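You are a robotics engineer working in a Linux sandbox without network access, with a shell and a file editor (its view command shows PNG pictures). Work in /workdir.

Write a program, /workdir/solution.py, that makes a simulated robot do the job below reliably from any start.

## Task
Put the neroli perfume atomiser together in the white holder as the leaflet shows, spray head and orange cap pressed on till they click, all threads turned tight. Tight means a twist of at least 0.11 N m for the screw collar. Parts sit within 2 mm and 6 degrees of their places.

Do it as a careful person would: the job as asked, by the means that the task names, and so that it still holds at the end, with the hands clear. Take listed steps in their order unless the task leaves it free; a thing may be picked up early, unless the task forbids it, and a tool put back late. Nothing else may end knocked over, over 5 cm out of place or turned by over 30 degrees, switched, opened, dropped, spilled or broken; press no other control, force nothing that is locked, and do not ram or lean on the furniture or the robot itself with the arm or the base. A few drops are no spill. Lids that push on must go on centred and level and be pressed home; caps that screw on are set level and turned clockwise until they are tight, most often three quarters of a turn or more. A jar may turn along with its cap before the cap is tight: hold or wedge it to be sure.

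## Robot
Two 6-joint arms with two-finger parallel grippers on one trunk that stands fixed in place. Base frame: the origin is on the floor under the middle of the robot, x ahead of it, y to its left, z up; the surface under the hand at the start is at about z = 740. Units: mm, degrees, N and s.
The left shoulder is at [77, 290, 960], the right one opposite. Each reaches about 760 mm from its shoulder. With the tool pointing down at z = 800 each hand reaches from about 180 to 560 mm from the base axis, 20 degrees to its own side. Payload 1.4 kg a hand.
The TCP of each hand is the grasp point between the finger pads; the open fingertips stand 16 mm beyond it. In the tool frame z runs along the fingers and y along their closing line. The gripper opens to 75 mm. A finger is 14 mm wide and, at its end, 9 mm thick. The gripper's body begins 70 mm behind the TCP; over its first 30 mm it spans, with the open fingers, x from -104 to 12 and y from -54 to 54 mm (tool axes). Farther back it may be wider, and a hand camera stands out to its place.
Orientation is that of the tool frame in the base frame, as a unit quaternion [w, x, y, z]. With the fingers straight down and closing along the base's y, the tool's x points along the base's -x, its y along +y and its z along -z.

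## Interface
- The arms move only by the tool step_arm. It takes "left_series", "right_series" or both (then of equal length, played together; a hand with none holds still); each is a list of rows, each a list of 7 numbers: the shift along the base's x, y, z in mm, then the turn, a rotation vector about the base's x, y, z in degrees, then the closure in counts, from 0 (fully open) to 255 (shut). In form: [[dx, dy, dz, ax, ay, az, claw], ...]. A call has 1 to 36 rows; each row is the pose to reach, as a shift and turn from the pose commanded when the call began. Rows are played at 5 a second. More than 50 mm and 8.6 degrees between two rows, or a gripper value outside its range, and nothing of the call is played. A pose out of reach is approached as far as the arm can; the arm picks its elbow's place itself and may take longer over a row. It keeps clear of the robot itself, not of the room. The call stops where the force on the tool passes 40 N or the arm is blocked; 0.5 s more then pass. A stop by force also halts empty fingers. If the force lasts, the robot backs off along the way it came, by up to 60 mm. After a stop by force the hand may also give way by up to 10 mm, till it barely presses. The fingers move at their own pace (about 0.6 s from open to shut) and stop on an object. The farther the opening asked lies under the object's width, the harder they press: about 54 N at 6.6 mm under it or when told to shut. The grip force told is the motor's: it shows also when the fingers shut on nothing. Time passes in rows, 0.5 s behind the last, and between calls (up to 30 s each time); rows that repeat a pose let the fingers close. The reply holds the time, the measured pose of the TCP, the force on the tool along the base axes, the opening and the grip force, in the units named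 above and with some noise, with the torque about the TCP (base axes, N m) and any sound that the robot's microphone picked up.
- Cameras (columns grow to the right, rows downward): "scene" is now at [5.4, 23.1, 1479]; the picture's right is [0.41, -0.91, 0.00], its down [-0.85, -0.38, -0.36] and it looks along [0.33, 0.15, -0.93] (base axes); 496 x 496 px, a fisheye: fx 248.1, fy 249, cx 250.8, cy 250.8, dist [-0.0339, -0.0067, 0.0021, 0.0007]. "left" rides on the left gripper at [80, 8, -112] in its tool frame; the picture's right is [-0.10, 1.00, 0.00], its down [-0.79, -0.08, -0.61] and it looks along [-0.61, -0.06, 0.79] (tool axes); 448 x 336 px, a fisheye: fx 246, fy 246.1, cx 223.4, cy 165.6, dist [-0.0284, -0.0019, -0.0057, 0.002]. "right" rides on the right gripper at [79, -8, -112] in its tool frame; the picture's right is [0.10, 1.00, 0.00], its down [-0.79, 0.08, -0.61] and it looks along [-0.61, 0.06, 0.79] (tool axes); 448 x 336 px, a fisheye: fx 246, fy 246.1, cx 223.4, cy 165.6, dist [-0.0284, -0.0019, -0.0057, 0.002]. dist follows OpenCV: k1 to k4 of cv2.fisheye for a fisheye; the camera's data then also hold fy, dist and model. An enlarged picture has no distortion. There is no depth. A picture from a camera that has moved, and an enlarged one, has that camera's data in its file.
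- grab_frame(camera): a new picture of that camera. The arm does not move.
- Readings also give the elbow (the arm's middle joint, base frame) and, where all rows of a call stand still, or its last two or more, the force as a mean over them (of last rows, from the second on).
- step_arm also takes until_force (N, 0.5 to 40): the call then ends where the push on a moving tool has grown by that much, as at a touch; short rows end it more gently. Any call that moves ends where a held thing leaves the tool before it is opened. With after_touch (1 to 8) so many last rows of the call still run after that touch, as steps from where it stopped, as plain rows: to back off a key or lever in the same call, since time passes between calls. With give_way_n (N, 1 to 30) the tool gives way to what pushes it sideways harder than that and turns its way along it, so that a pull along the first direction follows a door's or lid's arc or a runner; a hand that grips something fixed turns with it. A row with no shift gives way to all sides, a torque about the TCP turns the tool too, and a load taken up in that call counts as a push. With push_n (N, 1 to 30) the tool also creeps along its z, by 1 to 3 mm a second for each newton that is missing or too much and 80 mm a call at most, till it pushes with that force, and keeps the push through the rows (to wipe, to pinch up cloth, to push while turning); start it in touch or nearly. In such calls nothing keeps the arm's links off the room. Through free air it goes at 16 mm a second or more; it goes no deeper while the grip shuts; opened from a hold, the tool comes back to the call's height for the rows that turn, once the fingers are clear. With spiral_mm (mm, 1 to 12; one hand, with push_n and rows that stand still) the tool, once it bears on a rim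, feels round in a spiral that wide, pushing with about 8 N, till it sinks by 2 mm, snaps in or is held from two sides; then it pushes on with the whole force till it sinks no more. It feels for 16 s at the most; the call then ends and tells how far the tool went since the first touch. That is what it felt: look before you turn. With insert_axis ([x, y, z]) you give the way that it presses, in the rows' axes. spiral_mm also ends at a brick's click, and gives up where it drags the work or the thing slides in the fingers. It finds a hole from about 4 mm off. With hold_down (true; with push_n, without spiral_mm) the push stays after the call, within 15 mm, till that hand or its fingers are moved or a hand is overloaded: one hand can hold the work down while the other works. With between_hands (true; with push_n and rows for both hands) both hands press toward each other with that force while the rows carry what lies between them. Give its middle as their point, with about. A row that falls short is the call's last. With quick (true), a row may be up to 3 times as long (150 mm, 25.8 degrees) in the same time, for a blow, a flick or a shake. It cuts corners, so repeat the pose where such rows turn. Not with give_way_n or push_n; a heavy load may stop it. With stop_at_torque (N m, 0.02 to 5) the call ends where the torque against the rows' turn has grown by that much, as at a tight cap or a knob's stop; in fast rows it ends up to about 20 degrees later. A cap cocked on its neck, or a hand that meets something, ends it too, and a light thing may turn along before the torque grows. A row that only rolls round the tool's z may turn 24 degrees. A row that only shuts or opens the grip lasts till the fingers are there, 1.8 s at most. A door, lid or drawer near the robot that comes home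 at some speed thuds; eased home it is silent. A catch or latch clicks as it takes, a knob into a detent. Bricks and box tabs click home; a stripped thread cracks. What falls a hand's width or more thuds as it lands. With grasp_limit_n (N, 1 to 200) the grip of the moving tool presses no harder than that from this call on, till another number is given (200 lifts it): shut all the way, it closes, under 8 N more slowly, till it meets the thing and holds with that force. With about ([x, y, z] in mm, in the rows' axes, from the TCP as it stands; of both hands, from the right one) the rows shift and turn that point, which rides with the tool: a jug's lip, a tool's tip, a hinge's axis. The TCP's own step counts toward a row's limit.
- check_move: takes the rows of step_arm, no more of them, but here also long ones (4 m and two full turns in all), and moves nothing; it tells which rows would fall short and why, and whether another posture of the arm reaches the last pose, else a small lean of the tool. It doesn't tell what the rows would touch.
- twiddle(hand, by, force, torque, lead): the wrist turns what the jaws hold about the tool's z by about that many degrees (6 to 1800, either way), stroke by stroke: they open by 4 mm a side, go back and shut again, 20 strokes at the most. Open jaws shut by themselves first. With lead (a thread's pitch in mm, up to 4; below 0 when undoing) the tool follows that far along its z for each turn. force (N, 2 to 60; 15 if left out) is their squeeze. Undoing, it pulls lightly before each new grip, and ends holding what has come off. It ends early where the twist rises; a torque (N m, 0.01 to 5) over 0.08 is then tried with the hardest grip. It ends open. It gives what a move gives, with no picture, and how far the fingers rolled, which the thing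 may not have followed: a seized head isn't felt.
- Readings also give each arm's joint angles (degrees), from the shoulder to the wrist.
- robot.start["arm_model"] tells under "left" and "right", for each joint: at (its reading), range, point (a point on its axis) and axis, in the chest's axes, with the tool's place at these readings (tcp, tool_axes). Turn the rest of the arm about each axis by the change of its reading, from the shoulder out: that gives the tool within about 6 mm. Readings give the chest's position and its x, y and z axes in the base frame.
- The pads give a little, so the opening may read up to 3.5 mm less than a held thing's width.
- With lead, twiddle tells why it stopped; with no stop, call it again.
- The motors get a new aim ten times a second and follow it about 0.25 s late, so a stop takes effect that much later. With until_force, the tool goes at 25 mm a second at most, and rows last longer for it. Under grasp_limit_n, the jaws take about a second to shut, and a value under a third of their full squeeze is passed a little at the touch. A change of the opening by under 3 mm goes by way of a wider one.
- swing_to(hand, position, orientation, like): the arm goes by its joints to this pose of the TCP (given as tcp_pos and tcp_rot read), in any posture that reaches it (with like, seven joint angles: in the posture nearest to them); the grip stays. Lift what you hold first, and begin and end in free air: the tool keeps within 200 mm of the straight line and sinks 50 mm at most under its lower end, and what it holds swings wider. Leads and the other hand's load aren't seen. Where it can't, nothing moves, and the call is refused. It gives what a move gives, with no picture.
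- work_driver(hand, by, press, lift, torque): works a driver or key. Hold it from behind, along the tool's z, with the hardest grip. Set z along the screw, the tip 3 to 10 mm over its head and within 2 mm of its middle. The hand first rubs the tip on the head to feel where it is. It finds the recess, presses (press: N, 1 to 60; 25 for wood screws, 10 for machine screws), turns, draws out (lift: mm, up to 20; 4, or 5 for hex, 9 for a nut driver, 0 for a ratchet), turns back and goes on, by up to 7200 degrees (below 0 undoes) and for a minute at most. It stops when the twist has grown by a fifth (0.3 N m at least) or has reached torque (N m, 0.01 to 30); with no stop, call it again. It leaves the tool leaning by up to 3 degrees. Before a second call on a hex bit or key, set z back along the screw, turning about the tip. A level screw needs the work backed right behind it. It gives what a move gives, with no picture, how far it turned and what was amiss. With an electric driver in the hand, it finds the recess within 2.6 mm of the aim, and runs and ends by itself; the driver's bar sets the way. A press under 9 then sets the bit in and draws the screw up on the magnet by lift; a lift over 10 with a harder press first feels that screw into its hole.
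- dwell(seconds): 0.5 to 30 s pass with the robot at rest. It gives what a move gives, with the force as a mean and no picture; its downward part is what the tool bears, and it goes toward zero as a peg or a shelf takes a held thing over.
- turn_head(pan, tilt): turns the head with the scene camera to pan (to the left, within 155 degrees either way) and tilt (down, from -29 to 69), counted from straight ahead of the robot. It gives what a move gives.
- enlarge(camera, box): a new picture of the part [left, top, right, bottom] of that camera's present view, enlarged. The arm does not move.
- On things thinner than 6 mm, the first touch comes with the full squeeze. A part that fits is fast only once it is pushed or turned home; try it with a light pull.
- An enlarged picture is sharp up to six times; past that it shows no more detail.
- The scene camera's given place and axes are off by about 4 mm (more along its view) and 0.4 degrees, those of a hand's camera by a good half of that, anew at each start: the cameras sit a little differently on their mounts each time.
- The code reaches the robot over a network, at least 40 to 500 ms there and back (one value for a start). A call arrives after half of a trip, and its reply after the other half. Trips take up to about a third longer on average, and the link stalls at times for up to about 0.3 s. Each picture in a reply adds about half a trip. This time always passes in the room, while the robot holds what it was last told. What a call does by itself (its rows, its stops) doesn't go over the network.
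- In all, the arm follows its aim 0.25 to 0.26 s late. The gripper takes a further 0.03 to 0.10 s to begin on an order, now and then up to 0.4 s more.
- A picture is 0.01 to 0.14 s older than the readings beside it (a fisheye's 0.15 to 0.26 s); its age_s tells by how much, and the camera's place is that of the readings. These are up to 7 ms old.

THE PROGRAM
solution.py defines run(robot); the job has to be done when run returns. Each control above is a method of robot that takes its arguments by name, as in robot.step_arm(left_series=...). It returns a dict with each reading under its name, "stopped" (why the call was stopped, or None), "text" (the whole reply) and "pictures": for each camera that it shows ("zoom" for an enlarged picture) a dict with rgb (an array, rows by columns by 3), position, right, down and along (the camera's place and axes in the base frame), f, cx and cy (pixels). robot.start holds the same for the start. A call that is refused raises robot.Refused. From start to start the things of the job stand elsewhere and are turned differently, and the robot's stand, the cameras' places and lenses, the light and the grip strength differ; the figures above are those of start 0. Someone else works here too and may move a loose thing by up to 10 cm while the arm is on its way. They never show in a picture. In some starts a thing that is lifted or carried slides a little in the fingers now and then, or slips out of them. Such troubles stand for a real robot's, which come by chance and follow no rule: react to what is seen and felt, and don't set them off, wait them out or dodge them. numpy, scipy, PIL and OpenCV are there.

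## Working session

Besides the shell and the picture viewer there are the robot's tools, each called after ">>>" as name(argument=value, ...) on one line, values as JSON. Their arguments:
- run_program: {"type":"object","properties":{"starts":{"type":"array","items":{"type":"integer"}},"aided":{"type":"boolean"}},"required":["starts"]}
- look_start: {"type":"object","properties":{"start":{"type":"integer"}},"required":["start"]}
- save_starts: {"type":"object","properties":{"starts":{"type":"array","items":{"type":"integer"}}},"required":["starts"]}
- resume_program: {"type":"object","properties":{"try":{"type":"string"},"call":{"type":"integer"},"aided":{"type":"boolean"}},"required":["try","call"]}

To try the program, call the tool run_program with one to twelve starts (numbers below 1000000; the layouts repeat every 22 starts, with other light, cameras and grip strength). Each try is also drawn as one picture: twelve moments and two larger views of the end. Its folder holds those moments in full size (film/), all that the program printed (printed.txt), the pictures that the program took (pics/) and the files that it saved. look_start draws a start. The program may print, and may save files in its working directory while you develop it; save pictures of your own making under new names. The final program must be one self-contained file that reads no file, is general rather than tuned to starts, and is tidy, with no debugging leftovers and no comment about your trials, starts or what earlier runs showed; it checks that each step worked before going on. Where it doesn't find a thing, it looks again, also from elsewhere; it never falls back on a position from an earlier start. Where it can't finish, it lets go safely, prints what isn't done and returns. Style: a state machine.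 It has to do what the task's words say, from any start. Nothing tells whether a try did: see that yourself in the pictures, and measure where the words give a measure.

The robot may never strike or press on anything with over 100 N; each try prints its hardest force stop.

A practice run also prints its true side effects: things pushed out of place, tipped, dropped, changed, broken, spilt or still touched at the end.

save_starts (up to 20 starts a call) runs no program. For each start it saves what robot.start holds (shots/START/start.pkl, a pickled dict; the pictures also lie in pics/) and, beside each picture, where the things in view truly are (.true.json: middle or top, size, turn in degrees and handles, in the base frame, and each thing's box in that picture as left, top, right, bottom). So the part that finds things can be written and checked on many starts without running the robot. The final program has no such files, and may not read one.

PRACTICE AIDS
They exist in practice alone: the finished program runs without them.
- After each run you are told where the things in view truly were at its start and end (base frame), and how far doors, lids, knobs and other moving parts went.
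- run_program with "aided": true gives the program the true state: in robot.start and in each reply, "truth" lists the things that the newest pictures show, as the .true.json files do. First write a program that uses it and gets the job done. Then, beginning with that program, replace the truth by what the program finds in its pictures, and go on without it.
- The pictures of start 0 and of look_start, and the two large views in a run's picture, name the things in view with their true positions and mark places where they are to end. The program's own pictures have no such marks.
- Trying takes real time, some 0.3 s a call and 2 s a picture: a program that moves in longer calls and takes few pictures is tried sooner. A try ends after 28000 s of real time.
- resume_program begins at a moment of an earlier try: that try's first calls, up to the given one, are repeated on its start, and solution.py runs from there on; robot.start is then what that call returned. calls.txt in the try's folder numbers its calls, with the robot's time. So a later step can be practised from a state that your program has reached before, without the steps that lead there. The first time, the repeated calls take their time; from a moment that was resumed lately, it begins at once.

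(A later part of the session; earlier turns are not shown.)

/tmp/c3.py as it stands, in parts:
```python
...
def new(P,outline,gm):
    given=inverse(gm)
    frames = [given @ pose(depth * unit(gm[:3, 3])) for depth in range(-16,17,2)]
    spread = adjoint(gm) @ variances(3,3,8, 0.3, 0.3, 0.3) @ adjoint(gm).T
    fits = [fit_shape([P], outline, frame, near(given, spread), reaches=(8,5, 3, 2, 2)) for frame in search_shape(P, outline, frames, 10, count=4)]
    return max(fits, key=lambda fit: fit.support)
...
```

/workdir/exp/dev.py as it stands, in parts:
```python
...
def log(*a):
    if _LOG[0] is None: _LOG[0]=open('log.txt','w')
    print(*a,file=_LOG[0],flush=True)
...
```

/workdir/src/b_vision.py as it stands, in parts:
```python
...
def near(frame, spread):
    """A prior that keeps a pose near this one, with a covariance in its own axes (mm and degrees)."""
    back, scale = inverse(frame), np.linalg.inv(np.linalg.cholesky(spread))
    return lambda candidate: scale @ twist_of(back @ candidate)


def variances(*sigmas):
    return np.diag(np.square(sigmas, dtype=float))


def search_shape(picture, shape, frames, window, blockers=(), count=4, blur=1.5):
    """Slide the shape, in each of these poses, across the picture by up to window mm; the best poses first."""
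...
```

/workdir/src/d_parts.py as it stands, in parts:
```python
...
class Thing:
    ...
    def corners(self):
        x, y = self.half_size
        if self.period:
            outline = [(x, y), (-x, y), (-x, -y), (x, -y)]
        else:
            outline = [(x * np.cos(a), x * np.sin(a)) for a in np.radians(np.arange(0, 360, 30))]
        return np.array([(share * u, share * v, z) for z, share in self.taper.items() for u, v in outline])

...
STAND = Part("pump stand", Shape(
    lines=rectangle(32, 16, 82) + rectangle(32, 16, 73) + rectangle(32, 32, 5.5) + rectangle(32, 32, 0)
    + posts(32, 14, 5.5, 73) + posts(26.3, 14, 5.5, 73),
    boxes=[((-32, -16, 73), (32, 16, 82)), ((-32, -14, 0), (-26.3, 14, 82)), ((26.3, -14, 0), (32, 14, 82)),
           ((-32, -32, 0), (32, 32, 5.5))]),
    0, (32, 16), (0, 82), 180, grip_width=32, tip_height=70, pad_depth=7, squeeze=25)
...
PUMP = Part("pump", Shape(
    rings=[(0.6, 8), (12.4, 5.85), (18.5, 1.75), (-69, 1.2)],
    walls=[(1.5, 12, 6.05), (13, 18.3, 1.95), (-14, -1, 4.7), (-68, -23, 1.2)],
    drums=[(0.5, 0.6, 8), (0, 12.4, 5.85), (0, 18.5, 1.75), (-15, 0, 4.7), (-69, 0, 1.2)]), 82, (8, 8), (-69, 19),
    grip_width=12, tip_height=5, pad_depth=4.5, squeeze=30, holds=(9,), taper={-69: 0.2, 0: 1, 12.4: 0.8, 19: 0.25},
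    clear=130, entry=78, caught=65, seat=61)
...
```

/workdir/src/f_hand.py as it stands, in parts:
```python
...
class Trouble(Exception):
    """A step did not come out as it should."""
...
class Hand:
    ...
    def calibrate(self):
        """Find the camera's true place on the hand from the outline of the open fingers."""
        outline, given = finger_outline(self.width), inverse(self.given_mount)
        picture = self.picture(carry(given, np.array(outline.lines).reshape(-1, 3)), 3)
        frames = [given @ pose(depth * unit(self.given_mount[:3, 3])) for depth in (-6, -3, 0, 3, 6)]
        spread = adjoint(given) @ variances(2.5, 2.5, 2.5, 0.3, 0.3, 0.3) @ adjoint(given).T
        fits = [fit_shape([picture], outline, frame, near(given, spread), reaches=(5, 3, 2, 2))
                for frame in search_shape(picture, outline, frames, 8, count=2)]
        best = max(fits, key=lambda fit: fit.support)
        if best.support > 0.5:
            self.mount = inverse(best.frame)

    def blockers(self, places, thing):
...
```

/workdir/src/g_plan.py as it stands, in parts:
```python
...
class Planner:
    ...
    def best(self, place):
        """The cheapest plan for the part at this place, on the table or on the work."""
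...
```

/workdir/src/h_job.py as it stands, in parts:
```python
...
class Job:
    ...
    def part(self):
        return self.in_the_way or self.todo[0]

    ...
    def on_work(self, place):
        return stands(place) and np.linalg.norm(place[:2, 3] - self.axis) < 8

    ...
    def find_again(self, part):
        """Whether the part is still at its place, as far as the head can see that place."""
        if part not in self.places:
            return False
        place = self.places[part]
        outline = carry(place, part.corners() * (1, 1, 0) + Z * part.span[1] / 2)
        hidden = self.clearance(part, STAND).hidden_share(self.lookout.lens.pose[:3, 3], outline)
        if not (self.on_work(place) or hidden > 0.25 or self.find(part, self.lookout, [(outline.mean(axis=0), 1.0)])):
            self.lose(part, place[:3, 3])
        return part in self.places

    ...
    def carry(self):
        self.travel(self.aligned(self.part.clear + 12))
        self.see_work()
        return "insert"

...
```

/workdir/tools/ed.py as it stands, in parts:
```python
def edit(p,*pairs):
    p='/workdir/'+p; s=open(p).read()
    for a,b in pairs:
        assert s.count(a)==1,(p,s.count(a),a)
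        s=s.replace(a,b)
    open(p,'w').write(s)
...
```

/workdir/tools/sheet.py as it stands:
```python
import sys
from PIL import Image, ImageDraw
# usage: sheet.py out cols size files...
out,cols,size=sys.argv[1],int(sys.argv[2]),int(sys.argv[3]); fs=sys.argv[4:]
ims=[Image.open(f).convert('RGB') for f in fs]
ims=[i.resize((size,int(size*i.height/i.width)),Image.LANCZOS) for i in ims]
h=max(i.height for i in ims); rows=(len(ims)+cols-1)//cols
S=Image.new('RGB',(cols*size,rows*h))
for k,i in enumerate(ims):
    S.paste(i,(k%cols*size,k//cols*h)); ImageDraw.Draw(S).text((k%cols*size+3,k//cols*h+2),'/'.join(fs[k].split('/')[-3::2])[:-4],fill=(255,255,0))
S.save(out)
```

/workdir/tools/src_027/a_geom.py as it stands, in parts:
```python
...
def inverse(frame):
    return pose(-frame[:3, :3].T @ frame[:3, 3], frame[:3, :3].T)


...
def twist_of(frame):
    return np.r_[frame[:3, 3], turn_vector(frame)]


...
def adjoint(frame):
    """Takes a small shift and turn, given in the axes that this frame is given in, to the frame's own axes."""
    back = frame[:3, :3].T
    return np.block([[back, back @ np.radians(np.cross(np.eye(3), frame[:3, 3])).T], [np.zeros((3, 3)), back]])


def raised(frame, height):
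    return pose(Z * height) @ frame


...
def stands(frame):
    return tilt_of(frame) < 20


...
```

```bash
cd /workdir; sed -i 's/spread = adjoint(gm) @ variances(3,3,8, 0.3, 0.3, 0.3) @ adjoint(gm).T/spread = adjoint(given) @ variances(3,3,8, 0.3, 0.3, 0.3) @ adjoint(given).T/' /tmp/c3.py; tools/py /tmp/c3.py | tail -20; tools/py tools/sheet.py /tmp/a.png 4 330 runs/025_start105/pics/145_zoom.png runs/025_start106/pics/1046_zoom.png runs/025_start113/pics/917_zoom.png runs/026_start128/pics/1048_zoom.png runs/027_start119/pics/865_zoom.png runs/033_start123/pics/1060_zoom.png runs/033_start188/pics/1073_zoom.png runs/025_start107/pics/030_zoom.png
```

```text
226
023_start78 r 0.85 0.95 [ 1.2  0.7  8.5  0.1  0.1 -0. ] [ 1.2  0.5  9.4  0.1  0.  -0. ] 243_zoom.png
025_start105 l 0.23 0.33 [-4.7  4.4  0.1 -0.1 -0.2 -0. ] [-8.3  7.4 15.  -0.2 -0.2  0. ] 145_zoom.png
025_start106 r 0.18 0.2 [-7.6 -2.7 -2.6  0.1 -0.3  0. ] [ -4.4  -5.7 -20.3   0.1  -0.1  -0. ] 1046_zoom.png
025_start107 r 0.83 0.93 [ 1.5 -1.7 -7.7  0.1  0.1  0. ] [ 1.6 -1.3 -8.9  0.   0.1  0.1] 030_zoom.png
025_start113 l 0.21 0.28 [-5.  -2.7 -0.   0.1 -0.2 -0. ] [  3.   -5.  -21.3   0.1   0.   -0. ] 917_zoom.png
026_start128 r 0.24 0.24 [-0.1  7.3  4.8 -0.3  0.   0. ] [-0.   6.6  6.8 -0.2  0.   0. ] 1048_zoom.png
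027_start119 l 0.12 0.16 [ 6.2 -4.1 -4.3  0.1  0.2 -0. ] [  9.8  -3.7 -19.4   0.1   0.3  -0.2] 865_zoom.png
033_start123 l 0.19 0.2 [ 3.1 -0.2 -1.1  0.   0.1 -0. ] [-1.1  1.7 14.8 -0.  -0.  -0. ] 1060_zoom.png
033_start188 l 0.09 0.1 [-5.3  3.3  0.5 -0.1 -0.2  0.1] [-9.3  4.8 19.8 -0.1 -0.3  0. ] 1073_zoom.png
038_start254 l 0.59 0.99 [ 3.   0.9  1.1 -0.1  0.1  0.1] [ 0.6 -0.1 10.9  0.1  0.  -0. ] 172_zoom.png
039_start254 l 0.6 0.99 [ 3.1  0.9  0.5 -0.1  0.1  0.1] [ 0.6 -0.1 10.9  0.1  0.1 -0. ] 217_zoom.png
[ 0.1 -0.2 -0.1  0.  -0.   0. ] [1.7 1.7 4.4 0.1 0.1 0.1] [ 9.8  7.4 21.3  0.2  0.3  0.2]
```

View /tmp/a.png

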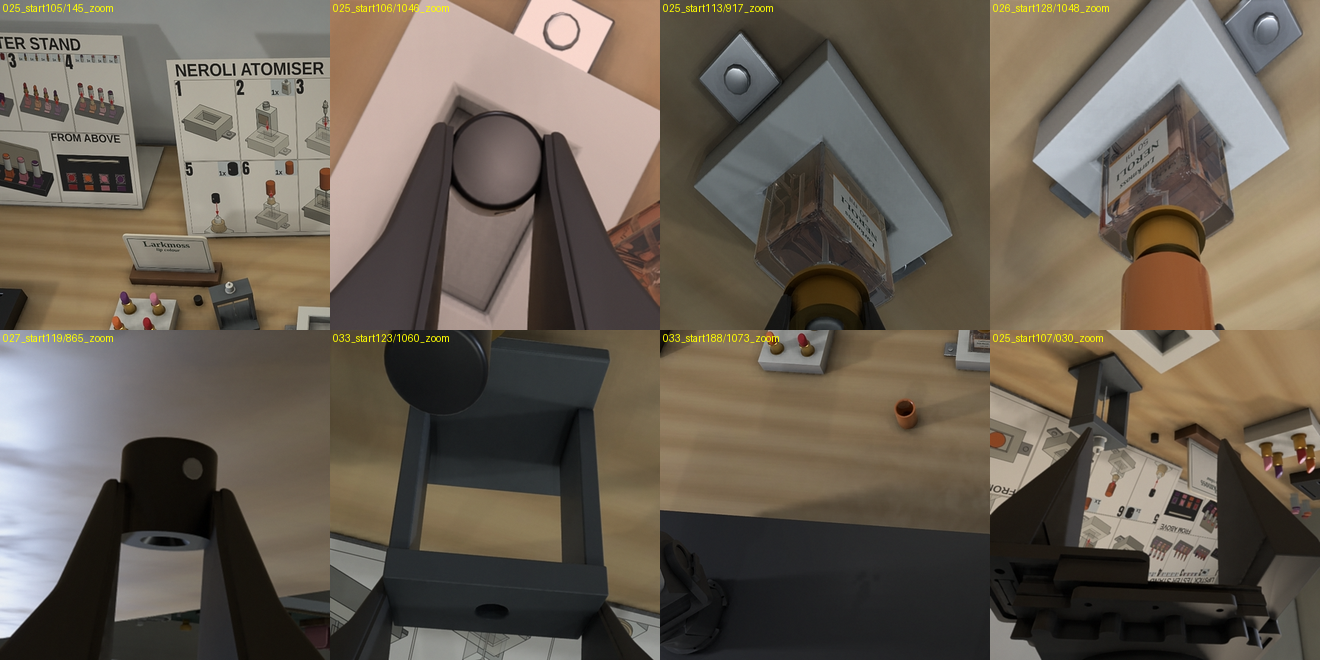

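```bash
cd /workdir; cat src/g_plan.py; cat src/i_run.py
```

```text
# ---------------------------------------------------------------- choosing a hand and a grip

LEANS = (0, 8, 15, 22, 29, 35, 40, 45, 51)
BACKWARD_LEANS = (-33, -26, -14)
CARRY_Z = 868.0
SPARE, SHUT = 7.0, 2.0

# A grip on a part: the hand's yaw from where the part faces and its lean; of a fallen part, whether it takes only
# the upper side, and where along its axis.
Grip = collections.namedtuple("Grip", "yaw lean shallow hold", defaults=(False, 0))
# A push with the shut fingers: the hand's yaw and lean, the push's heading from where the part faces, how far the
# fingers are to the left of the part's middle, and how far the part is to go.
Shove = collections.namedtuple("Shove", "yaw lean way aside length")
# A hand takes the part with a grip and, with a yaw and a lean, fits it or else sets it down on a spot of the table.
Plan = collections.namedtuple("Plan", "cost hand grip yaw lean spot")
# The first half of such a plan: its cost, that of the hand's nearness to the table at this lean, and how the part then rests.
Opening = collections.namedtuple("Opening", "cost at_table hand grip held width lean rest")


def tips_level(axes):
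    """How high the lowest point of the fingertips is over the TCP."""
    return min((axes @ (x, 0, FINGER_TIP_Z))[2] for x in (FINGER_NEAR_X, FINGER_LEVELS[0][1]))


def tool_on(part, place, yaw, lean):
    """The tool's pose that grips the upright part at this place."""
    axes = hand_axes(yaw, lean)
    pad = axes @ (1 + max(lean, 0) / 30, 0, FINGER_TIP_Z - part.pad_depth)
    return pose(place[:3, 3] + (-pad[0], -pad[1], part.tip_height - tips_level(axes)), axes)


def way_of(place, shove):
    return turn(Z * (facing(place) + shove.way)) @ X


def tool_behind(part, place, shove):
    """The tool's pose in which the shut fingers stand just behind the part, ready to push it."""
    axes, way, middle = hand_axes(facing(place) + shove.yaw, shove.lean), way_of(place, shove), carry(place, Z * part.holds[0])
    low, high = part.levels(place)
    fingers = hand_points(SHUT) @ axes.T + Z * (low + 3.5 - tips_level(axes))
    fingers, left = fingers[fingers[:, 2] < high + 2], np.cross(Z, way)
    aside = shove.aside - FINGER_TIP_Z * axes[:, 2] @ left
    body = np.concatenate([share * (carry(place, part.corners()) - middle) for share in np.linspace(0, 1, 9)])
    across = body @ left - aside
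    in_path = body[(across > (fingers @ left).min() - 3) & (across < (fingers @ left).max() + 3)]
    point = middle + aside * left - ((fingers @ way).max() - (in_path @ way).min(initial=0) + 3) * way
    return pose((*point[:2], low + 3.5 - tips_level(axes)), axes)


def tool_for(part, place, grip):
    """The tool's pose for this grip on the part, however that lies."""
    if isinstance(grip, Shove):
        return tool_behind(part, place, grip)
    if stands(place):
        return tool_on(part, place, facing(place) + grip.yaw, grip.lean)
    axes = hand_axes(facing(place) + grip.yaw, grip.lean)
    point = carry(place, Z * (grip.hold or part.holds[0])) - axes[:, 2] * (FINGER_TIP_Z - part.pad_depth)
    point += axes[:, 1] * (axes[:, 1] @ (carry(place, part.middle) - point))
    low, high = part.levels(place)
    point[2] = max(point[2], low + 3.5 - tips_level(axes), grip.shallow * (high - 13 - tips_level(axes)))
    return pose(point, axes)


def grip_widths(part, place, tool):
    """The least and the greatest width at which these fingers may stop on the part."""
    line = place[:3, :3].T @ tool[:3, 1]
    along = int(np.abs(line).argmax())
    widest = (2 * part.half_size[0], 2 * part.half_size[1], np.ptp(part.span))[along]
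    if part.period or along == 2:
        return widest, widest
    return part.grip_width, part.grip_width if stands(place) else widest


def opening_for(part, place, grip):
    return SHUT if isinstance(grip, Shove) else grip_widths(part, place, tool_for(part, place, grip))[1] + 2 * SPARE


class Clearance:
    """How high things stand at each spot of the table: for sure, and then perhaps within a few margins.

    The head sees the other things from one side only, so that they seem longer along its line of sight than they are.
    """

    MARGINS = (2, 6, 12, 22)
    ALONG_SIGHT = cell_of([GRID + reach * unit(GRID) for reach in (-18, 0, 18)])

    def __init__(self, others, places):
        known = np.zeros_like(others)
        for thing, place in places.items():
            for block in blocks_of(thing):
                points = carry(place, block)
                known = np.maximum(known, footprint(points) * np.float32(points[:, 2].max()))
        sure = np.maximum(others[self.ALONG_SIGHT[..., 0], self.ALONG_SIGHT[..., 1]].min(axis=0), np.minimum(others, TABLE_Z + 24))
        self.maps = np.array([np.maximum(known, sure)]
                             + [cv2.dilate(np.maximum(known, others), disc(margin / CELL)) for margin in self.MARGINS])

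    def gaps(self, points):
        """For each map, the least height of these points over what is below them."""
        cells = cell_of(points)
        return (points[:, 2] - self.maps[:, cells[:, 0], cells[:, 1]]).min(axis=1)

    def cost(self, tool, width):
        """A price for how near the hand comes to things; the farther from the TCP, the less sure is a point's height."""
        points = hand_points(round(width))
        placed = carry(tool, points) - 0.04 * np.outer(np.hypot(points[:, 0], points[:, 2]), Z)
        return float(np.array([100, 22, 12, 4, 0.7]) @ (self.gaps(placed) < 1.5))

    def hidden_share(self, eye, points):
        """The share of the points that things on the table hide from the eye."""
        rays = points[:, None] + (eye - points)[:, None] * np.linspace(0.04, 0.9, 30)[None, :, None]
        cells = cell_of(rays)
        return float((rays[..., 2] < self.maps[0][cells[..., 0], cells[..., 1]] - 1).any(axis=1).mean())


def posture_cost(hand, tools):
    room = min(map(hand.room, tools))
    return 50 / room if room > 3 else 150 - room


def view_pose(hand, tool):
    """A pose back along the fingers from this one, at carrying height."""
    return hand.eased(tool, lambda view: view @ pose(Z * max(CARRY_Z + 20 - view[2, 3], 40) / view[2, 2]))


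def set_down_pose(part, held, yaw, lean, spot):
    """The tool's pose in which the part, held like this, touches the table at the spot."""
    return part.resting(hand_axes(yaw, lean) @ held[:3, :3], spot) @ inverse(held)


def pitch_of(held, lean):
    """By how much more a hand must lean to hold the part upright; None if it holds the part by its ends."""
    axis = hand_axes(0, lean) @ held[:3, 2]
    return None if abs(axis[1]) > 0.7 else np.degrees(np.arctan2(axis[0], axis[2]))


class Planner:
    """Chooses how to bring a part to the work: at once, or by way of a spot where it is set down a better way."""

    DETOUR = 6.0

    def __init__(self, hands, part, places, fitted, others, spots):
        self.hands, self.part, self.holder = hands, part, places[HOLDER]
        rest = {thing: place for thing, place in places.items() if thing is not part}
        self.on_table = Clearance(others, rest)
        self.at_work = Clearance(others, {thing: place for thing, place in rest.items() if thing not in fitted})
        self.on_bare_table = Clearance(np.full_like(others, TABLE_Z), {})
        away = np.linalg.norm(spots - self.holder[:2, 3], axis=1)
        cells = cell_of(spots)
        crowded = cv2.dilate(self.on_table.maps[-1], disc(20 / CELL))[cells[:, 0], cells[:, 1]] > TABLE_Z + 1
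        self.spots = spots[(away > 100) & (away < 330) & ~crowded]

    @staticmethod
    def cost(hand, tool, width, clearance, lift, seen=None):
        """The price of a pose of the hand, from which it must be able to rise by lift and to see some points."""
        askew = wrap(heading(tool[:3, 1]) - 90 - heading(tool[:3, 3] - arm_base(hand.side)))
        if abs(askew) > 120:
            return 1000.0
        cost = posture_cost(hand, [tool, raised(tool, lift)]) + (askew / 70) ** 2
        if cost < 100:
            cost += min(posture_cost(hand, [raised(tool, max(lift, CARRY_Z - tool[2, 3]))]), 8) / 2
            gaps = (gap_between(tool, shunned) for shunned in hand.shunned)
            cost += sum(6 * np.exp(-(angle / 20) ** 2) for distance, angle in gaps if distance < 190)
            cost += clearance.cost(tool, width)
            if seen is not None:
                cost += 8 * clearance.hidden_share(carry(raised(tool, 15), hand.mount[:3, 3]), seen)
        return cost

    def picks(self, place, leans, step=12, clearance=None):
        """For each hand, lean and kind of grip on the part, the cheapest grip: its cost, hand, grip, tool and opening."""
        part = self.part
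        if lies(place):
            kinds = [(0,), (180,)] + ([(90, 270)] if np.ptp(part.span) < 55 else [])
        else:
            kinds = [(90, 270), (0, 180)] if part.period else [range(0, 360, step)]
        seen = carry(place, part.corners() * (0.9, 0.9, 0) + Z * (part.span[1] / 3 if stands(place) else part.holds[0]))
        depths, holds = ((False, True), part.holds) if lies(place) and part is FLASK else ((False,), (0,))
        for hand, lean, yaws, shallow, hold in itertools.product(self.hands, leans, kinds, depths, holds):
            options = []
            for grip in (Grip(yaw, lean, shallow, hold) for yaw in yaws):
                tool = tool_for(part, place, grip)
                width = grip_widths(part, place, tool)[1] + 2 * SPARE
                cost = self.cost(hand, tool, width, clearance or self.on_table, np.abs(part.span).max() + 15, seen)
                options.append((cost + 3 * shallow + holds.index(hold), hand, grip, tool, width))
            yield min(options, key=lambda option: option[0])

    def easiest(self, place):
        return min(self.picks(place, LEANS, 6), key=lambda option: option[0])

    def outlook(self, place):
        """Roughly what it costs to bring the part from this place to the work."""
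        return min([plan.cost for plan in self.direct(place)] + [self.easiest(place)[0] + 2 * self.DETOUR])

    def fit(self, hand, held, width, lean, step=12):
        """The cheapest yaw for fitting the part, held like this, and its cost."""
        part = self.part
        yaws = range(0, 360, step)
        if part.period:
            yaws = heading(self.holder[:3, 0]) - heading(hand_axes(0, lean) @ held[:3, 0]) + np.array([0, 180])
        rim = carry(self.holder, HOLDER.corners()[4:] + 2 * Z)
        options = []
        for yaw in yaws:
            axes = hand_axes(yaw, lean)
            tool = pose(self.holder[:3, 3] + Z * part.seat - axes @ held[:3, 3], axes)
            options.append((self.cost(hand, tool, width, self.at_work, part.clear - part.seat + 15, rim), yaw))
        cost, yaw = min(options)
        return cost + ((lean - 15) / 16) ** 2 + 1.2 * max(abs(lean) - 38, 0) + 4 * (part is FLASK and width < 50), yaw

    def direct(self, place, leans=LEANS, step=12):
        """Plans that take the part straight to the work; a part that can stand must stand for that."""
        for cost, hand, grip, tool, width in self.picks(place, leans, step) if stands(place) or self.part is PUMP else ():
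            held = inverse(tool) @ place
            pitch = pitch_of(held, grip.lean)
            if cost < 500 and pitch is not None and -40 < grip.lean + pitch < 54:
                extra, yaw = self.fit(hand, held, width, grip.lean + pitch, step)
                yield Plan(cost + extra, hand, grip, yaw, grip.lean + pitch, None)

    def turns(self, held, lean):
        """Ways to set the part down no less upright than it is.

        Each is the hand's lean, the lean that would leave the part exactly at rest, and a price for what it has to rock.
        """
        pitch = pitch_of(held, lean)
        if pitch is None:
            yield lean, lean, 0
            return
        for aim in (0, 90, -90, 180):
            if abs(aim) < abs(pitch) + 45 and (aim or self.part is not PUMP):
                exact = lean + wrap(pitch - aim)
                slack = 0.6 * (90 - self.part.tipping if abs(aim) == 90 else self.part.tipping)
                for taken in {np.clip(exact, *limits) for limits in ((-34, 50), (-24, 42), (-12, 34))}:
                    if abs(exact - taken) <= slack:
                        yield taken, exact, 6 * ((exact - taken) / slack) ** 2

    def openings(self, place, leans, step):
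        """Ways to take the part and to lean it for setting it down, the best first."""
        found = []
        for cost, hand, grip, tool, width in self.picks(place, leans, step):
            held = inverse(tool) @ place
            for lean, exact, price in self.turns(held, grip.lean) if cost < 500 else ():
                low = self.on_bare_table.cost(set_down_pose(self.part, held, 0, lean, (400, 0)), width)
                rest = hand_axes(0, exact) @ held[:3, :3]
                found.append(Opening(cost + price + (lean / 40) ** 2, low, hand, grip, held, width, lean, rest))
        return sorted(found, key=lambda opening: opening.cost + opening.at_table)

    def remainder(self, place):
        """Roughly what the job will still cost with the part at rest like this."""
        if stands(place) or self.part is PUMP:
            leans = (15, 29) if stands(place) else (51,)
            return min((plan.cost for plan in self.direct(place, leans, 36)), default=1000)
        cost = next((opening.cost + opening.at_table for opening in self.openings(place, (-26, 40, 51), 36)
                     if tilt_of(opening.rest) < tilt_of(place) - 45), 1000)
        return (cost + self.DETOUR + 8) * (1 if lies(place) else 2)

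    def set_downs(self, hand, held, width, lean):
        """For some yaws of a hand that leans so, the cheapest spot: its cost, the yaw and the spot."""
        base = arm_base(hand.side)[:2]
        spots = [spot for spot in self.spots if 220 < np.linalg.norm(spot - base) < 520]
        for askew in range(-100, 101, 25):
            options = []
            for spot in spots:
                yaw = heading(spot - base) + askew
                tool = set_down_pose(self.part, held, yaw, lean, spot)
                cost = self.cost(hand, tool, width, self.on_table, 60)
                cost += 50 * (self.on_table.gaps(carry(tool @ held, self.part.corners()))[3] < -3)
                options.append((cost + np.linalg.norm(spot - self.holder[:2, 3]) / 150, yaw, spot))
            yield from sorted(options, key=lambda option: option[0])[:2]

    def detours(self, place):
        """Plans that set the part down on the table first."""
        tried = collections.Counter()
        for cost, _, hand, grip, held, width, lean, rest in self.openings(place, LEANS + BACKWARD_LEANS, 6):
            quarter_turns = round(tilt_of(rest) / 90)
            tried[quarter_turns] += 1
            if tried[quarter_turns] <= 3:
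                for extra, yaw, spot in self.set_downs(hand, held, width, lean):
                    if extra < 100:
                        after = self.remainder(self.part.resting(turn(Z * yaw) @ rest, spot))
                        yield Plan(cost + extra + self.DETOUR + after, hand, grip, yaw, lean, spot)

    def shoves(self, place):
        """Plans that push the part along the table; their cost includes that of a grip where it then lies."""
        part = self.part
        middle, corners = carry(place, part.middle), carry(place, part.corners())
        foot = np.c_[(corners - 3.5 * unit(corners - middle))[:, :2], np.full(len(corners), part.levels(place)[0] + 4)]
        for way, length in itertools.product(range(0, 360, 15), (22, 48)):
            shift = length * way_of(place, Shove(0, 0, way, 0, length))
            now, *on_the_way, there = (self.on_table.gaps(foot + share * shift)[0] for share in (0, 0.4, 0.7, 1))
            if there < 0 or min(on_the_way) < min(now, 0):
                continue
            options = []
            for hand, yaw, lean, aside in itertools.product(self.hands, (90, 180, 270), (0, 15, 29, 40), (-4, 0, 4)):
                shove = Shove(way + yaw, lean, way, aside, length)
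                tool = tool_behind(part, place, shove)
                cost = self.cost(hand, tool, SHUT, self.on_table, 30) + abs(aside) / 2 + lean / 20
                if cost < 60:
                    cost += max(self.on_table.cost(pose(share * shift) @ tool, SHUT) for share in (0.6, 1.15)) / 2
                options.append((cost, hand, shove))
            cost, hand, shove = min(options, key=lambda option: option[0])
            if cost < 60:
                yield Plan(cost + length / 15 + self.pick_cost(pose(shift) @ place), hand, shove, None, None, None)

    def pick_cost(self, place):
        return min(option[0] for option in self.picks(place, (0, 15, 29, 45), 15))

    def best(self, place):
        """The cheapest plan for the part at this place, on the table or on the work."""
        if stands(place) and np.linalg.norm((place - self.holder)[:2, 3]) < 8:
            plans = [Plan(cost + ((grip.lean - 15) / 16) ** 2, hand, grip, facing(place) + grip.yaw, grip.lean, None)
                     for cost, hand, grip, _, _ in self.picks(place, LEANS, clearance=self.at_work)]
        else:
            plans = list(self.direct(place))
            if min((plan.cost for plan in plans), default=1000) > 2 * self.DETOUR:
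                plans += [*self.direct(place, step=4), *self.detours(place)]
        return min(plans, key=lambda plan: plan.cost, default=None)

    def view_of_work(self, hand):
        """A pose from which the hand's camera has the holder well in view."""
        rim = carry(self.holder, HOLDER.corners()[4:] + 2 * Z)
        tools = [tool_on(COLLAR, raised(self.holder, 60), yaw, lean) for yaw in range(0, 360, 12) for lean in (15, 29, 40)]
        return view_pose(hand, min(tools, key=lambda tool: self.cost(hand, tool, 73, self.at_work, 60, rim)))

    def search_pose(self, hand, target, askew):
        """A pose high over the table from which the hand's camera looks aslant at the target."""
        yaw = heading(target - arm_base(hand.side)) + askew
        return hand.eased(pose(np.r_[target[:2], CARRY_Z + 60] - turn(Z * yaw) @ (120, 0, 0), hand_axes(yaw, 15)))


def stroke_yaws(hand, place, lean, first, clearance):
    """The yaws, clockwise from the first, through which the hand can turn the collar."""
    yaws = []
    for yaw in first - np.arange(0, 151, 5):
        tool = tool_on(COLLAR, place, yaw, lean)
        if hand.room(tool) < 14 or clearance.cost(tool, 40) > 10:
            break
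        yaws.append(yaw)
    return yaws


def plan_strokes(hand, place, clearance):
    """The lean and the yaws of a long stroke for screwing the collar."""
    bearing = heading(place[:3, 3] - arm_base(hand.side))
    options = [(lean, stroke_yaws(hand, place, lean, bearing + first, clearance))
               for lean in LEANS[1:-1] for first in (75, 60, 45, 30, 15, 0)]
    return max(options, key=lambda option: len(option[1]) - option[0] / 3)


def run(robot):
    job, state = Job(robot), "start"
    while state:
        try:
            state = getattr(job, state)()
        except Exception as trouble:
            print(f"{state}: {trouble}")
            state = "give_up" if job.retreats or isinstance(trouble, Hopeless) or not job.todo else "regain"
```

```bash
cd /workdir; cat > /tmp/e.py <<'E'
from ed import *
edit('src/f_hand.py',
("for depth in (-6, -3, 0, 3, 6)]\n        spread = adjoint(given) @ variances(2.5, 2.5, 2.5, 0.3, 0.3, 0.3) @ adjoint(given).T",
 "for depth in range(-16, 17, 2)]\n        spread = adjoint(given) @ variances(3, 3, 8, 0.3, 0.3, 0.3) @ adjoint(given).T"),
("""near(given, spread), reaches=(5, 3, 2, 2))
                for frame in search_shape(picture, outline, frames, 8, count=2)]""","""near(given, spread)) for frame in search_shape(picture, outline, frames, 10)]"""),
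("""        if best.support > 0.5:
            self.mount = inverse(best.frame)
""","""        log('calibrated', self.side, best.support, twist_of(given @ inverse(best.frame)))
        if best.support < 0.7:
            raise Trouble(f"the {self.side} fingers aren't seen clearly")
        self.mount = inverse(best.frame)
"""))
E
tools/py /tmp/e.py; grep -n 'def calibrate' -A14 src/f_hand.py; tools/lg.sh 039_start254 417 448 | grep -v '^ [0-9]* [lr] ' | cut -c1-200; cat src/e_survey.py
```

```text
285:    def calibrate(self):
286-        """Find the camera's true place on the hand from the outline of the open fingers."""
287-        outline, given = finger_outline(self.width), inverse(self.given_mount)
288-        picture = self.picture(carry(given, np.array(outline.lines).reshape(-1, 3)), 3)
289-        frames = [given @ pose(depth * unit(self.given_mount[:3, 3])) for depth in range(-16, 17, 2)]
290-        spread = adjoint(given) @ variances(3, 3, 8, 0.3, 0.3, 0.3) @ adjoint(given).T
291-        fits = [fit_shape([picture], outline, frame, near(given, spread)) for frame in search_shape(picture, outline, frames, 10)]
292-        best = max(fits, key=lambda fit: fit.support)
293-        log('calibrated', self.side, best.support, twist_of(given @ inverse(best.frame)))
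294-        if best.support < 0.7:
295-            raise Trouble(f"the {self.side} fingers aren't seen clearly")
296-        self.mount = inverse(best.frame)
297-
298-    def blockers(self, places, thing):
299-        """All that may hide the thing from the camera."""
== 417 survey pump t=910 rss=323 cpu=105
 421 locate pump stand at [570.4 166.8] -> (array([568.7, 160.1, 781.]), 86, 0) 0.91 ([569.0, 161.0, 781.0], -95.0, 0)
 422 locate pump at [570.4 166.8] -> (array([637.7, 182.4, 748.3]), 51, 85) 0.77 ([570.0, 160.0, 797.0], -92.0, 0)
 422 likeliest of 1 in 1 views (array([620.1, 174.5, 748.4]), -134, 85)
 423 locate collar at [454.3 -186.4] -> (array([454.3, -186.4, 746.5]), 0, 0) 0.86 ([454.0, -183.0, 748.0], 135.0, 0)
 424 locate spray head at [539.7 37.] -> (array([539.7, 37. , 747.]), 0, 0) 0.96 ([540.0, 39.0, 747.0], -53.0, 0)
 425 locate orange cap at [546.8 89.2] -> (array([546.8, 89.3, 761.3]), 0, 0) 0.92 ([547.0, 91.0, 761.0], -71.0, 0)
== 429 plan pump t=935 rss=323 cpu=109
plan (167.43, 'left', Grip(yaw=180, lean=51, shallow=False, hold=0), 220, -33.58, None) tilt 84.58
shove None 151.17
== 430 approach pump t=954 rss=323 cpu=118
 433 locate pump at [620.1 174.5] -> (array([600.5, 147.1, 775.6]), 45, 62) 0.37 ([570.0, 160.0, 797.0], -92.0, 0)
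 433 likeliest of 8 in 1 views (array([625.9, 173.2, 748.]), -49, 90)
 434 fit pump s=0.45 n=70 d=[0.5 2.2 -0.1 -0.1 -0.2 -0.] sig=[3.5 8.3 8.3 8. 4. 4.] f=844 dist=349
 434 fit pump s=0.43 n=72 d=[0.7 2.1 -0.1 0. 0. -0.] sig=[4.5 8.7 8.9 8. 4. 4.] f=844 dist=349
TROUBLE the pump isn't where it was seen
== 434 regain pump t=971 rss=323 cpu=126
== 437 survey pump t=977 rss=323 cpu=126
 440 locate pump stand at [568.7 160.1] -> (array([568.7, 160. , 781.]), 86, 0) 0.91 ([569.0, 161.0, 781.0], -95.0, 0)
 441 locate collar at [454.3 -186.4] -> (array([454.3, -186.4, 746.5]), 0, 0) 0.86 ([454.0, -183.0, 748.0], 135.0, 0)
 442 locate spray head at [539.7 37.] -> (array([539.7, 37. , 747.]), 0, 0) 0.93 ([540.0, 39.0, 747.0], -53.0, 0)
 443 locate orange cap at [546.8 89.3] -> (array([546.8, 89.3, 761.3]), 0, 0) 0.93 ([547.0, 91.0, 761.0], -71.0, 0)
 448 locate pump at [568.7 160.] -> (array([570. , 159.8, 825.7]), 86, 0) 0.94 ([570.0, 160.0, 797.0], -92.0, 0)
== 448 plan pump t=1001 rss=323 cpu=129
plan (12.96, 'left', Grip(yaw=240, lean=35, shallow=False, hold=0), 260, 35.0, None) tilt 0.0
== 448 approach pump t=1007 rss=323 cpu=136
# ---------------------------------------------------------------- finding things on the table

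CELL = 2.0
GRID = np.dstack(np.meshgrid(np.arange(140, 900, CELL), np.arange(-820, 820, CELL), indexing="ij"))
UNDER_PLATE = (GRID[..., 0] < PLATE_FRONT) & (np.abs(GRID[..., 1]) < PLATE_HALF_WIDTH)


def cell_of(points):
    cells = np.round((np.asarray(points)[..., :2] - GRID[0, 0]) / CELL).astype(int)
    return np.clip(cells, 0, np.array(GRID.shape[:2]) - 1)


def footprint(points):
    """The mask of the cells that these points enclose."""
    return cv2.fillConvexPoly(np.zeros(GRID.shape[:2], np.uint8), cv2.convexHull(cell_of(points)[:, ::-1].astype(np.int32)), 1)


def disc(radius):
    size = 2 * int(round(radius)) + 1
    return cv2.getStructuringElement(cv2.MORPH_ELLIPSE, (size, size))


def wood_pixels(red, yellow):
    """The pixels of the commonest tint; warm tints count more than those of grey and white things."""
    weights = np.exp(5 * np.minimum(red + yellow, 0.8))
    counts, steps, _ = np.histogram2d(red.ravel(), yellow.ravel(), 60, [(-0.3, 0.9)] * 2, weights=weights.ravel())
    row, column = np.unravel_index(cv2.GaussianBlur(counts, (0, 0), 3).argmax(), counts.shape)
    distance = np.hypot(red - steps[row], yellow - steps[column])
    return distance < distance.min() + 0.15


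@functools.lru_cache(maxsize=6)
def colour_classes(picture):
    """Masks of the colours that matter, judged against the wood of the table in the same picture."""
    logs = np.log(picture.smooth + 4)
    red, yellow, light = logs[..., 0] - logs[..., 1], logs[..., 1] - logs[..., 2], logs.mean(axis=2)
    woody = wood_pixels(red, yellow)
    red, yellow = red - np.median(red[woody]), yellow - np.median(yellow[woody])
    wood = (red + yellow > -0.28) & (red < 0.1) & (yellow < 0.2) & (light > np.median(light[woody]) - 0.9)
    weight = (wood & (red < 0.07) & (light > np.median(light[woody]) - 0.45)).astype(np.float32) + 0.02 * woody + 1e-5
    light = light - cv2.blur(light * weight, (151, 151)) / cv2.blur(weight, (151, 151))
    neutral = (red + yellow < -0.3) & (red > -0.3)
    return {"wood": wood & (light > -0.75),
            HOLDER: neutral & (light > -0.1),
            PUMP: neutral & (light > 0),
            STAND: neutral & (light < 0),
            FLASK: (red > 0.08) & (red < 0.42) & (yellow > -0.25) & (yellow < 0.15) & (light > -1.0),
            COLLAR: (yellow > 0.2) & (yellow > 1.6 * red),
            HEAD: (light < -0.8) & (red < 0.15),
            CAP: (red > 0.27) & (yellow > 0.08) & (yellow < 0.6)}


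def silhouette(picture, points):
    """The mask that these base-frame points enclose in the picture."""
    mask = np.zeros((picture.height, picture.width), np.uint8)
    pixels = np.clip(picture.pixels_of(points), -4000, 4000)
    return cv2.fillConvexPoly(mask, cv2.convexHull(pixels.round().astype(np.int32)), 1)


def nearness(spots, around):
    """How likely a part is to lie there, when it is expected somewhere round a point."""
    return np.clip((620 - np.linalg.norm(spots - around[:2], axis=-1)) / 320, 0, 1)


class Survey:
    """Wide pictures of the table, laid onto a grid of it."""

    # For each thing: the height of its colour's middle, the radius it fills, and the ring around that is free of it.
    BLOBS = {HOLDER: (27, 34, 60, 76), STAND: (42, 30, 66, 80), FLASK: (42, 18, 42, 56), PUMP: (7, 6, 20, 28),
             COLLAR: (9, 12, 22, 30), HEAD: (7, 6, 13, 19), CAP: (22, 14, 32, 42)}

    def __init__(self, pictures, classes=None):
        self.pictures, self.laid = pictures, {}
        self.classes = classes or [colour_classes(picture) for picture in pictures]

    def without(self, known, hands):
        """The survey with the known things and the arms taken for bare wood; what has a colour of its own stays on the holder."""
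        blocks = [(thing, carry(place, block)) for thing, place in known.items() for block in blocks_of(thing)]
        blocks += [(hand, block) for hand in hands for block in arm_blocks(hand.side, hand.reading)]
        classes = [{colour: mask.copy() for colour, mask in masks.items()} for masks in self.classes]
        for (picture, masks), (owner, points) in itertools.product(zip(self.pictures, classes), blocks):
            covered = cv2.dilate(silhouette(picture, points), disc(4)) > 0
            for colour in ("wood", PUMP, STAND) if owner is HOLDER else masks:
                masks[colour][covered] = colour == "wood"
        return Survey(self.pictures, classes)

    def lay(self, masks, z):
        """Mean of the pictures' masks on the level z, and where any picture shows that level."""
        total, seen = np.zeros((2, *GRID.shape[:2]), np.float32)
        for picture, mask in zip(self.pictures, masks):
            corners = GRID[[0, -1, -1, 0], [0, 0, -1, -1]].mean(axis=0) + 100 * np.array([(0, 0), (1, 0), (1, 1), (0, 1)])
            rays = carry(inverse(picture.pose), np.c_[corners, np.full(4, z)])
            lens = np.array([[picture.focal[0], 0, picture.centre[0]], [0, picture.focal[1], picture.centre[1]], Z])
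            warp = lens @ np.linalg.lstsq(np.c_[((corners - GRID[0, 0]) / CELL)[:, ::-1], np.ones(4)], rays, rcond=None)[0].T
            both = cv2.warpPerspective(np.dstack([mask, np.ones_like(mask)]).astype(np.float32), warp, GRID.shape[1::-1],
                                       flags=cv2.INTER_LINEAR | cv2.WARP_INVERSE_MAP)
            total, seen = total + both[..., 0], seen + both[..., 1]
        return total / np.maximum(seen, 1e-3), seen > 0.5

    def share(self, colour, z, inner, outer):
        """How much of the ring between two radii around each cell has this colour."""
        ring = disc(outer / CELL).astype(np.float32)
        if inner:
            hole = disc(inner / CELL)
            ring -= np.pad(hole, (len(ring) - len(hole)) // 2)
        if (colour, z) not in self.laid:
            self.laid[colour, z] = self.lay([masks[colour] for masks in self.classes], z)[0]
        return cv2.filter2D(self.laid[colour, z], -1, ring / ring.sum())

    def blob(self, thing, fallen):
        """The level at which the thing's colour is looked for, and its three radii."""
        height, *radii = self.BLOBS[thing]
        return TABLE_Z + (min(height, thing.half_size[1] + 5) if fallen else height), *radii

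    def lookalikes(self, part):
        """A map, from 0 to 1, of where something has the colour of this part."""
        z, radius, _, _ = self.blob(part, True)
        return np.clip(4 * self.share(part, z, 0, radius + 6), 0, 1)

    def candidates(self, thing, around=None, fallen=False, lookalikes=0, count=5):
        """Places where the colours suit the thing, the likeliest first, each with a weight.

        The weight is low far from the point that the thing is expected round, and where it has lookalikes.
        """
        z, radius, inner, outer = self.blob(thing, fallen)
        weight = np.min([np.linalg.norm(GRID - arm_base(side)[:2], axis=2) for side in SIDES], axis=0) < 790
        weight = weight * ~UNDER_PLATE * (1 - 0.6 * lookalikes) * (1 if around is None else nearness(GRID, around))
        score = self.share(thing, z, 0, radius) * np.clip(1 - 1.7 * self.share(thing, z, inner, outer), 0, 1)
        score *= np.clip(5 * self.share("wood", z, inner, outer + 15), 0, 1) * weight
        score = cv2.GaussianBlur(score, (0, 0), max(radius / 4 / CELL, 0.7))
        peaks = np.argwhere((score == maximum_filter(score, int(2 * inner / CELL))) & (score > 0.05))
        peaks = peaks[np.argsort(-score[peaks[:, 0], peaks[:, 1]])[:count]]
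        return [(np.r_[GRID[row, column], z], weight[row, column]) for row, column in peaks]

    def heights(self):
        """A map of how high things may stand, by how much of the wood they hide."""
        masks = [cv2.morphologyEx((~classes["wood"]).astype(np.uint8), cv2.MORPH_CLOSE, disc(2)) for classes in self.classes]
        masks = [cv2.morphologyEx(mask, cv2.MORPH_OPEN, disc(3)) for mask in masks]
        heights = np.full(GRID.shape[:2], TABLE_Z, np.float32)
        standing = np.ones(GRID.shape[:2], bool)
        for z in TABLE_Z + np.arange(0, 170, 6):
            standing &= self.lay(masks, z)[0] > 0.5
            heights[standing] = z + 6
        heights[standing] = TABLE_Z + 300
        wood = cv2.morphologyEx((self.share("wood", TABLE_Z, 0, 20) > 0.9).astype(np.uint8), cv2.MORPH_OPEN, disc(8))
        table = cv2.fillConvexPoly(np.zeros_like(wood), cv2.convexHull(cv2.findNonZero(wood)), 1)
        heights[(table == 0) & (np.linalg.norm(GRID, axis=2) < 550)] = TABLE_Z
        heights[UNDER_PLATE] = PLATE_TOP
        return heights

    def bare_spots(self):
        """Spots of the table with nothing but wood round them."""
        return GRID[::20, ::20][self.share("wood", TABLE_Z, 0, 45)[::20, ::20] > 0.97]


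def blocks_of(thing):
    """Convex blocks that hold the thing, as their corners."""
    def block(x, y, low, high):
        return np.array([(u, v, z) for u in (-x, x) for v in (-y, y) for z in (low, high)])
    extra = {HOLDER: [block(64, 11, -27.4, -21)], STAND: [block(32, 32, 0, 5.5), block(32, 16, 0, 82)]}
    return extra.get(thing, []) + ([] if thing is STAND else [thing.corners()])


def doubt_of(place, *sigmas):
    """The covariance, in a thing's own axes, of shifts along and turns about the base's axes."""
    back = np.kron(np.eye(2), place[:3, :3].T)
    return back @ variances(*sigmas) @ back.T


def upright_turns(thing):
    return [turn(Z * yaw) for yaw in (np.arange(0, thing.period, 5) if thing.period else [0])]


def fallen_turns(part, tilts=(90,)):
    """The ways in which a part can lie on its side, with its axis tilted so far."""
    yaws, rolls = range(0, 360, 10), (0, 90) if part.period else (0,)
    return [turn(Z * yaw) @ turn(Y * tilt) @ turn(Z * roll) for tilt, yaw, roll in itertools.product(tilts, yaws, rolls)]


def opposite(part, place):
    """The part at rest in the same place, with its ends changed round."""
    if lies(place) and part in (PUMP, COLLAR):
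        return about(carry(place, part.middle), turn(Z * 180)) @ place
    return place @ about(part.middle, turn(Y * 180))


def on_ray(picture, thing, rotation, point, level):
    """The thing at rest on that level, turned like this, with its middle seen at this point."""
    eye, height = picture.pose[:3, 3], carry(thing.resting(rotation, point, level), thing.middle)[2]
    return thing.resting(rotation, eye + (point - eye) * (height - eye[2]) / (point[2] - eye[2]), level)


def outlines(picture, thing, place):
    """The masks of the thing and of the thing grown by some millimetres; of the pump, only its head."""
    corners = thing.corners()
    if thing is PUMP:
        corners[:, 2] = np.maximum(corners[:, 2], 0)
    return [silhouette(picture, carry(place, corners + grow * np.sign(corners - corners.mean(axis=0)))) > 0 for grow in (0, 8)]


def colour_share(picture, thing, place):
    """How well the thing's colour fills its outline and, unless that colour is common, keeps within it."""
    colours, (outline, nearby) = colour_classes(picture)[thing], outlines(picture, thing, place)
    if thing is PUMP and lies(place):
        colours = colours | colour_classes(picture)[STAND]
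    if thing in (PUMP, STAND):
        return min(1.0, (colours & outline).sum() / max((0.25 if thing is PUMP else 0.65) * outline.sum(), 1))
    return (colours & outline).sum() / max((colours & nearby).sum(), 0.15 * outline.sum(), 1)


def table_share(picture, thing, place, known):
    """How sure the wood or the known things round its outline make it that the thing is on the table, and no drawing."""
    outline, nearby = outlines(picture, thing, place)
    ground = colour_classes(picture)["wood"].copy()
    for other, at in known.items():
        for block in blocks_of(other):
            ground |= silhouette(picture, carry(at, block)) > 0
    return min(1.0, 3 * (ground & nearby & ~outline).sum() / max((nearby & ~outline).sum(), 1))


def can_rest(thing, place, known):
    """Whether the thing is borne by the table or the holder at this place, and is clear of the known things."""
    middle = carry(place, thing.middle)
    core = (middle + carry(place, thing.corners())) / 2
    for other, at in known.items():
        if {thing, other} != {PUMP, STAND} and other.shape.hides(carry(inverse(at), middle), carry(inverse(at), core), 0).any():
            return False
    return thing.levels(place)[0] < TABLE_Z + 20 or (np.abs(carry(inverse(known[HOLDER]), middle)[:2]) < (50, 42)).all()


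# A pose in the base frame, how sure it is that the thing is there, and how much the edges speak for just this pose.
Sighting = collections.namedtuple("Sighting", "place worth evidence")


def locate(picture, thing, guesses, known, window, count=8):
    """Sightings of the thing near these poses at rest."""
    to_camera, eye = inverse(picture.pose), picture.pose[:3, 3]
    blockers = [(other.shape, to_camera @ place, 1.0) for other, place in known.items()]
    for frame in search_shape(picture, thing.shape, [to_camera @ guess for guess in guesses], window, blockers, count):
        guess = min(guesses, key=lambda other: np.abs((to_camera @ other - frame)[:3, :3]).sum())
        lean = 6 if lies(guess) else 0.4
        prior = near(to_camera @ guess, doubt_of(guess, 30, 30, 8, lean, lean, 15))
        length = np.ptp(thing.span) * picture.focal[0] / np.linalg.norm(frame[:3, 3])
        reaches = [reach for reach in (14, 9, 6) if lies(guess) and reach < length / 16] + [4, 3, 2, 2]
        fit = fit_shape([picture], thing.shape, frame, prior, blockers, reaches)
        place = picture.pose @ fit.frame
        worth = fit.support * colour_share(picture, thing, place) * table_share(picture, thing, place, known)
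        if stands(guess):
            place = upright(place[:3, 3], heading(place[:3, 0]))
        ray, afloat = unit(place[:3, 3] - eye), thing.levels(place)[0] - thing.levels(guess)[0]
        place = pose(-afloat * ray / ray[2]) @ place
        if (stands(guess) or abs(afloat) < 16) and can_rest(thing, place, known):
            yield Sighting(place, worth, (fit.support - 0.45) * fit.count)


def locate_part(picture, part, middle, known, fallen):
    """Sightings of the part whose middle is seen near this point, the surest first.

    A fallen part may also lie on the holder or lean against something. The pump can stand only in its stand.
    """
    if part is PUMP and STAND in known and np.linalg.norm(middle[:2] - known[STAND][:2, 3]) < 6:
        sightings = locate(picture, PUMP, [raised(known[STAND], PUMP.foot)], known, 2)
        return sorted(sightings, key=lambda sighting: -sighting.worth)
    ways = [] if part is PUMP else [(upright_turns(part), TABLE_Z, 1.0)]
    if fallen:
        ways.append((fallen_turns(part, (LYING_TILT.get(part, 90),)), TABLE_Z, 1.0))
        ways += [([turn(Y * 180)], TABLE_Z, 1.0)] * (part in (COLLAR, HEAD, CAP))
        ways += [(fallen_turns(part, (62, 76, 104, 118)), TABLE_Z, 0.75)] * (part in (FLASK, PUMP, CAP))
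        if np.linalg.norm(middle[:2] - known[HOLDER][:2, 3]) < 80:
            ways.append((fallen_turns(part), known[HOLDER][2, 3], 0.75))
    window = {PUMP: 22, STAND: 25, FLASK: 22 + 12 * fallen}.get(part, 12)
    sightings = []
    for rotations, level, weight in ways:
        if all(sighting.worth < weight - 0.1 for sighting in sightings) or weight == 1:
            guesses = [on_ray(picture, part, rotation, middle, level) for rotation in rotations]
            sightings += [sighting._replace(worth=sighting.worth * (1 + weight) / 2)
                          for sighting in locate(picture, part, guesses, known, window)]
    return sorted(sightings, key=lambda sighting: -sighting.worth)


def likeliest(part, places, views, known):
    """Of these poses and their opposites, the one that the views bear out best, as the last view shows it.

    A view is a picture and a pose that tells where it shows the part.
    """
    distinct = []
    for place in places + [opposite(part, place) for place in places]:
        if not any(np.abs(np.abs(place[2, 0]) - np.abs(other[2, 0])) * bool(part.period) < 0.5
                   and angle_between(place[:3, 2], other[:3, 2]) < 12 for other in distinct):
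            distinct.append(place)
    best, most = places[0], -np.inf
    for place in distinct:
        level = known[HOLDER][2, 3] if part.levels(place)[0] > TABLE_Z + 14 else TABLE_Z
        total = 3.0 * stands(place) - 8.0 * (lies(place) and abs(tilt_of(place) - LYING_TILT.get(part, 90)) > 10)
        for picture, seen in views:
            guess = on_ray(picture, part, place[:3, :3], carry(seen, part.middle), level)
            sighting = max(locate(picture, part, [guess], known, 12, 3), key=lambda found: found.evidence, default=None)
            total += sighting.evidence if sighting else -10
        if sighting and total > most:
            best, most = sighting.place, total
    return best


class Lookout:
    """The camera in the robot's head."""

    def __init__(self, robot):
        self.robot, self.lens = robot, Picture(robot.start["pictures"]["scene"])

    def face(self, point):
        tilt = np.degrees(np.arctan2(1485 - point[2], np.hypot(*point[:2]) - 25))
        self.robot.turn_head(pan=float(heading(point)), tilt=float(min(tilt, 68)))

    def picture(self, offset, half):
        middle = np.clip(self.lens.centre + offset, half, self.lens.width - half)
        box = [int(value) for value in (*(middle - half), *(middle + half))]
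        picture = Picture(self.robot.enlarge(camera="scene", box=box)["pictures"]["zoom"])
        self.lens.pose = picture.pose
        return picture

    def close_up(self, point, _radius):
        """The sharpest enlargement round a point; it is wide enough for any part."""
        return self.picture(self.lens.pixels_of(point) - self.lens.centre, 42)

    def find_holder(self, pans, tilt):
        pictures = []
        for pan in pans:
            self.robot.turn_head(pan=pan, tilt=tilt)
            pictures.append(self.picture(0, 85))
        best = Sighting(None, 0.55, 0)
        for middle, _ in Survey(pictures).candidates(HOLDER, count=6):
            self.face(middle)
            guesses = [HOLDER.resting(rotation, middle) for rotation in upright_turns(HOLDER)]
            best = max([best, *locate(self.picture(0, 42), HOLDER, guesses, {}, 16)], key=lambda sighting: sighting.worth)
            if best.worth > 0.7:
                break
        return best.place

    def overview(self):
        return Survey([self.picture(np.array([right, down]), 62) for right in (-58, 58) for down in (-58, 58)])
```

```bash
cd /workdir; cat > /tmp/e.py <<'E'
from ed import *
edit('src/h_job.py',
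("""        place = self.places[part]
        outline = carry(place, part.corners() * (1, 1, 0) + Z * part.span[1] / 2)
""","""        place = self.places[part]
        if part is PUMP and STAND in self.places and stands(place) and not self.on_work(place):
            place = raised(self.places[STAND], PUMP.foot)
        outline = carry(place, part.corners() * (1, 1, 0) + Z * part.span[1] / 2)
"""))
E
tools/py /tmp/e.py; tools/dev.sh exp/r1.py
```

```text
(no output)
```

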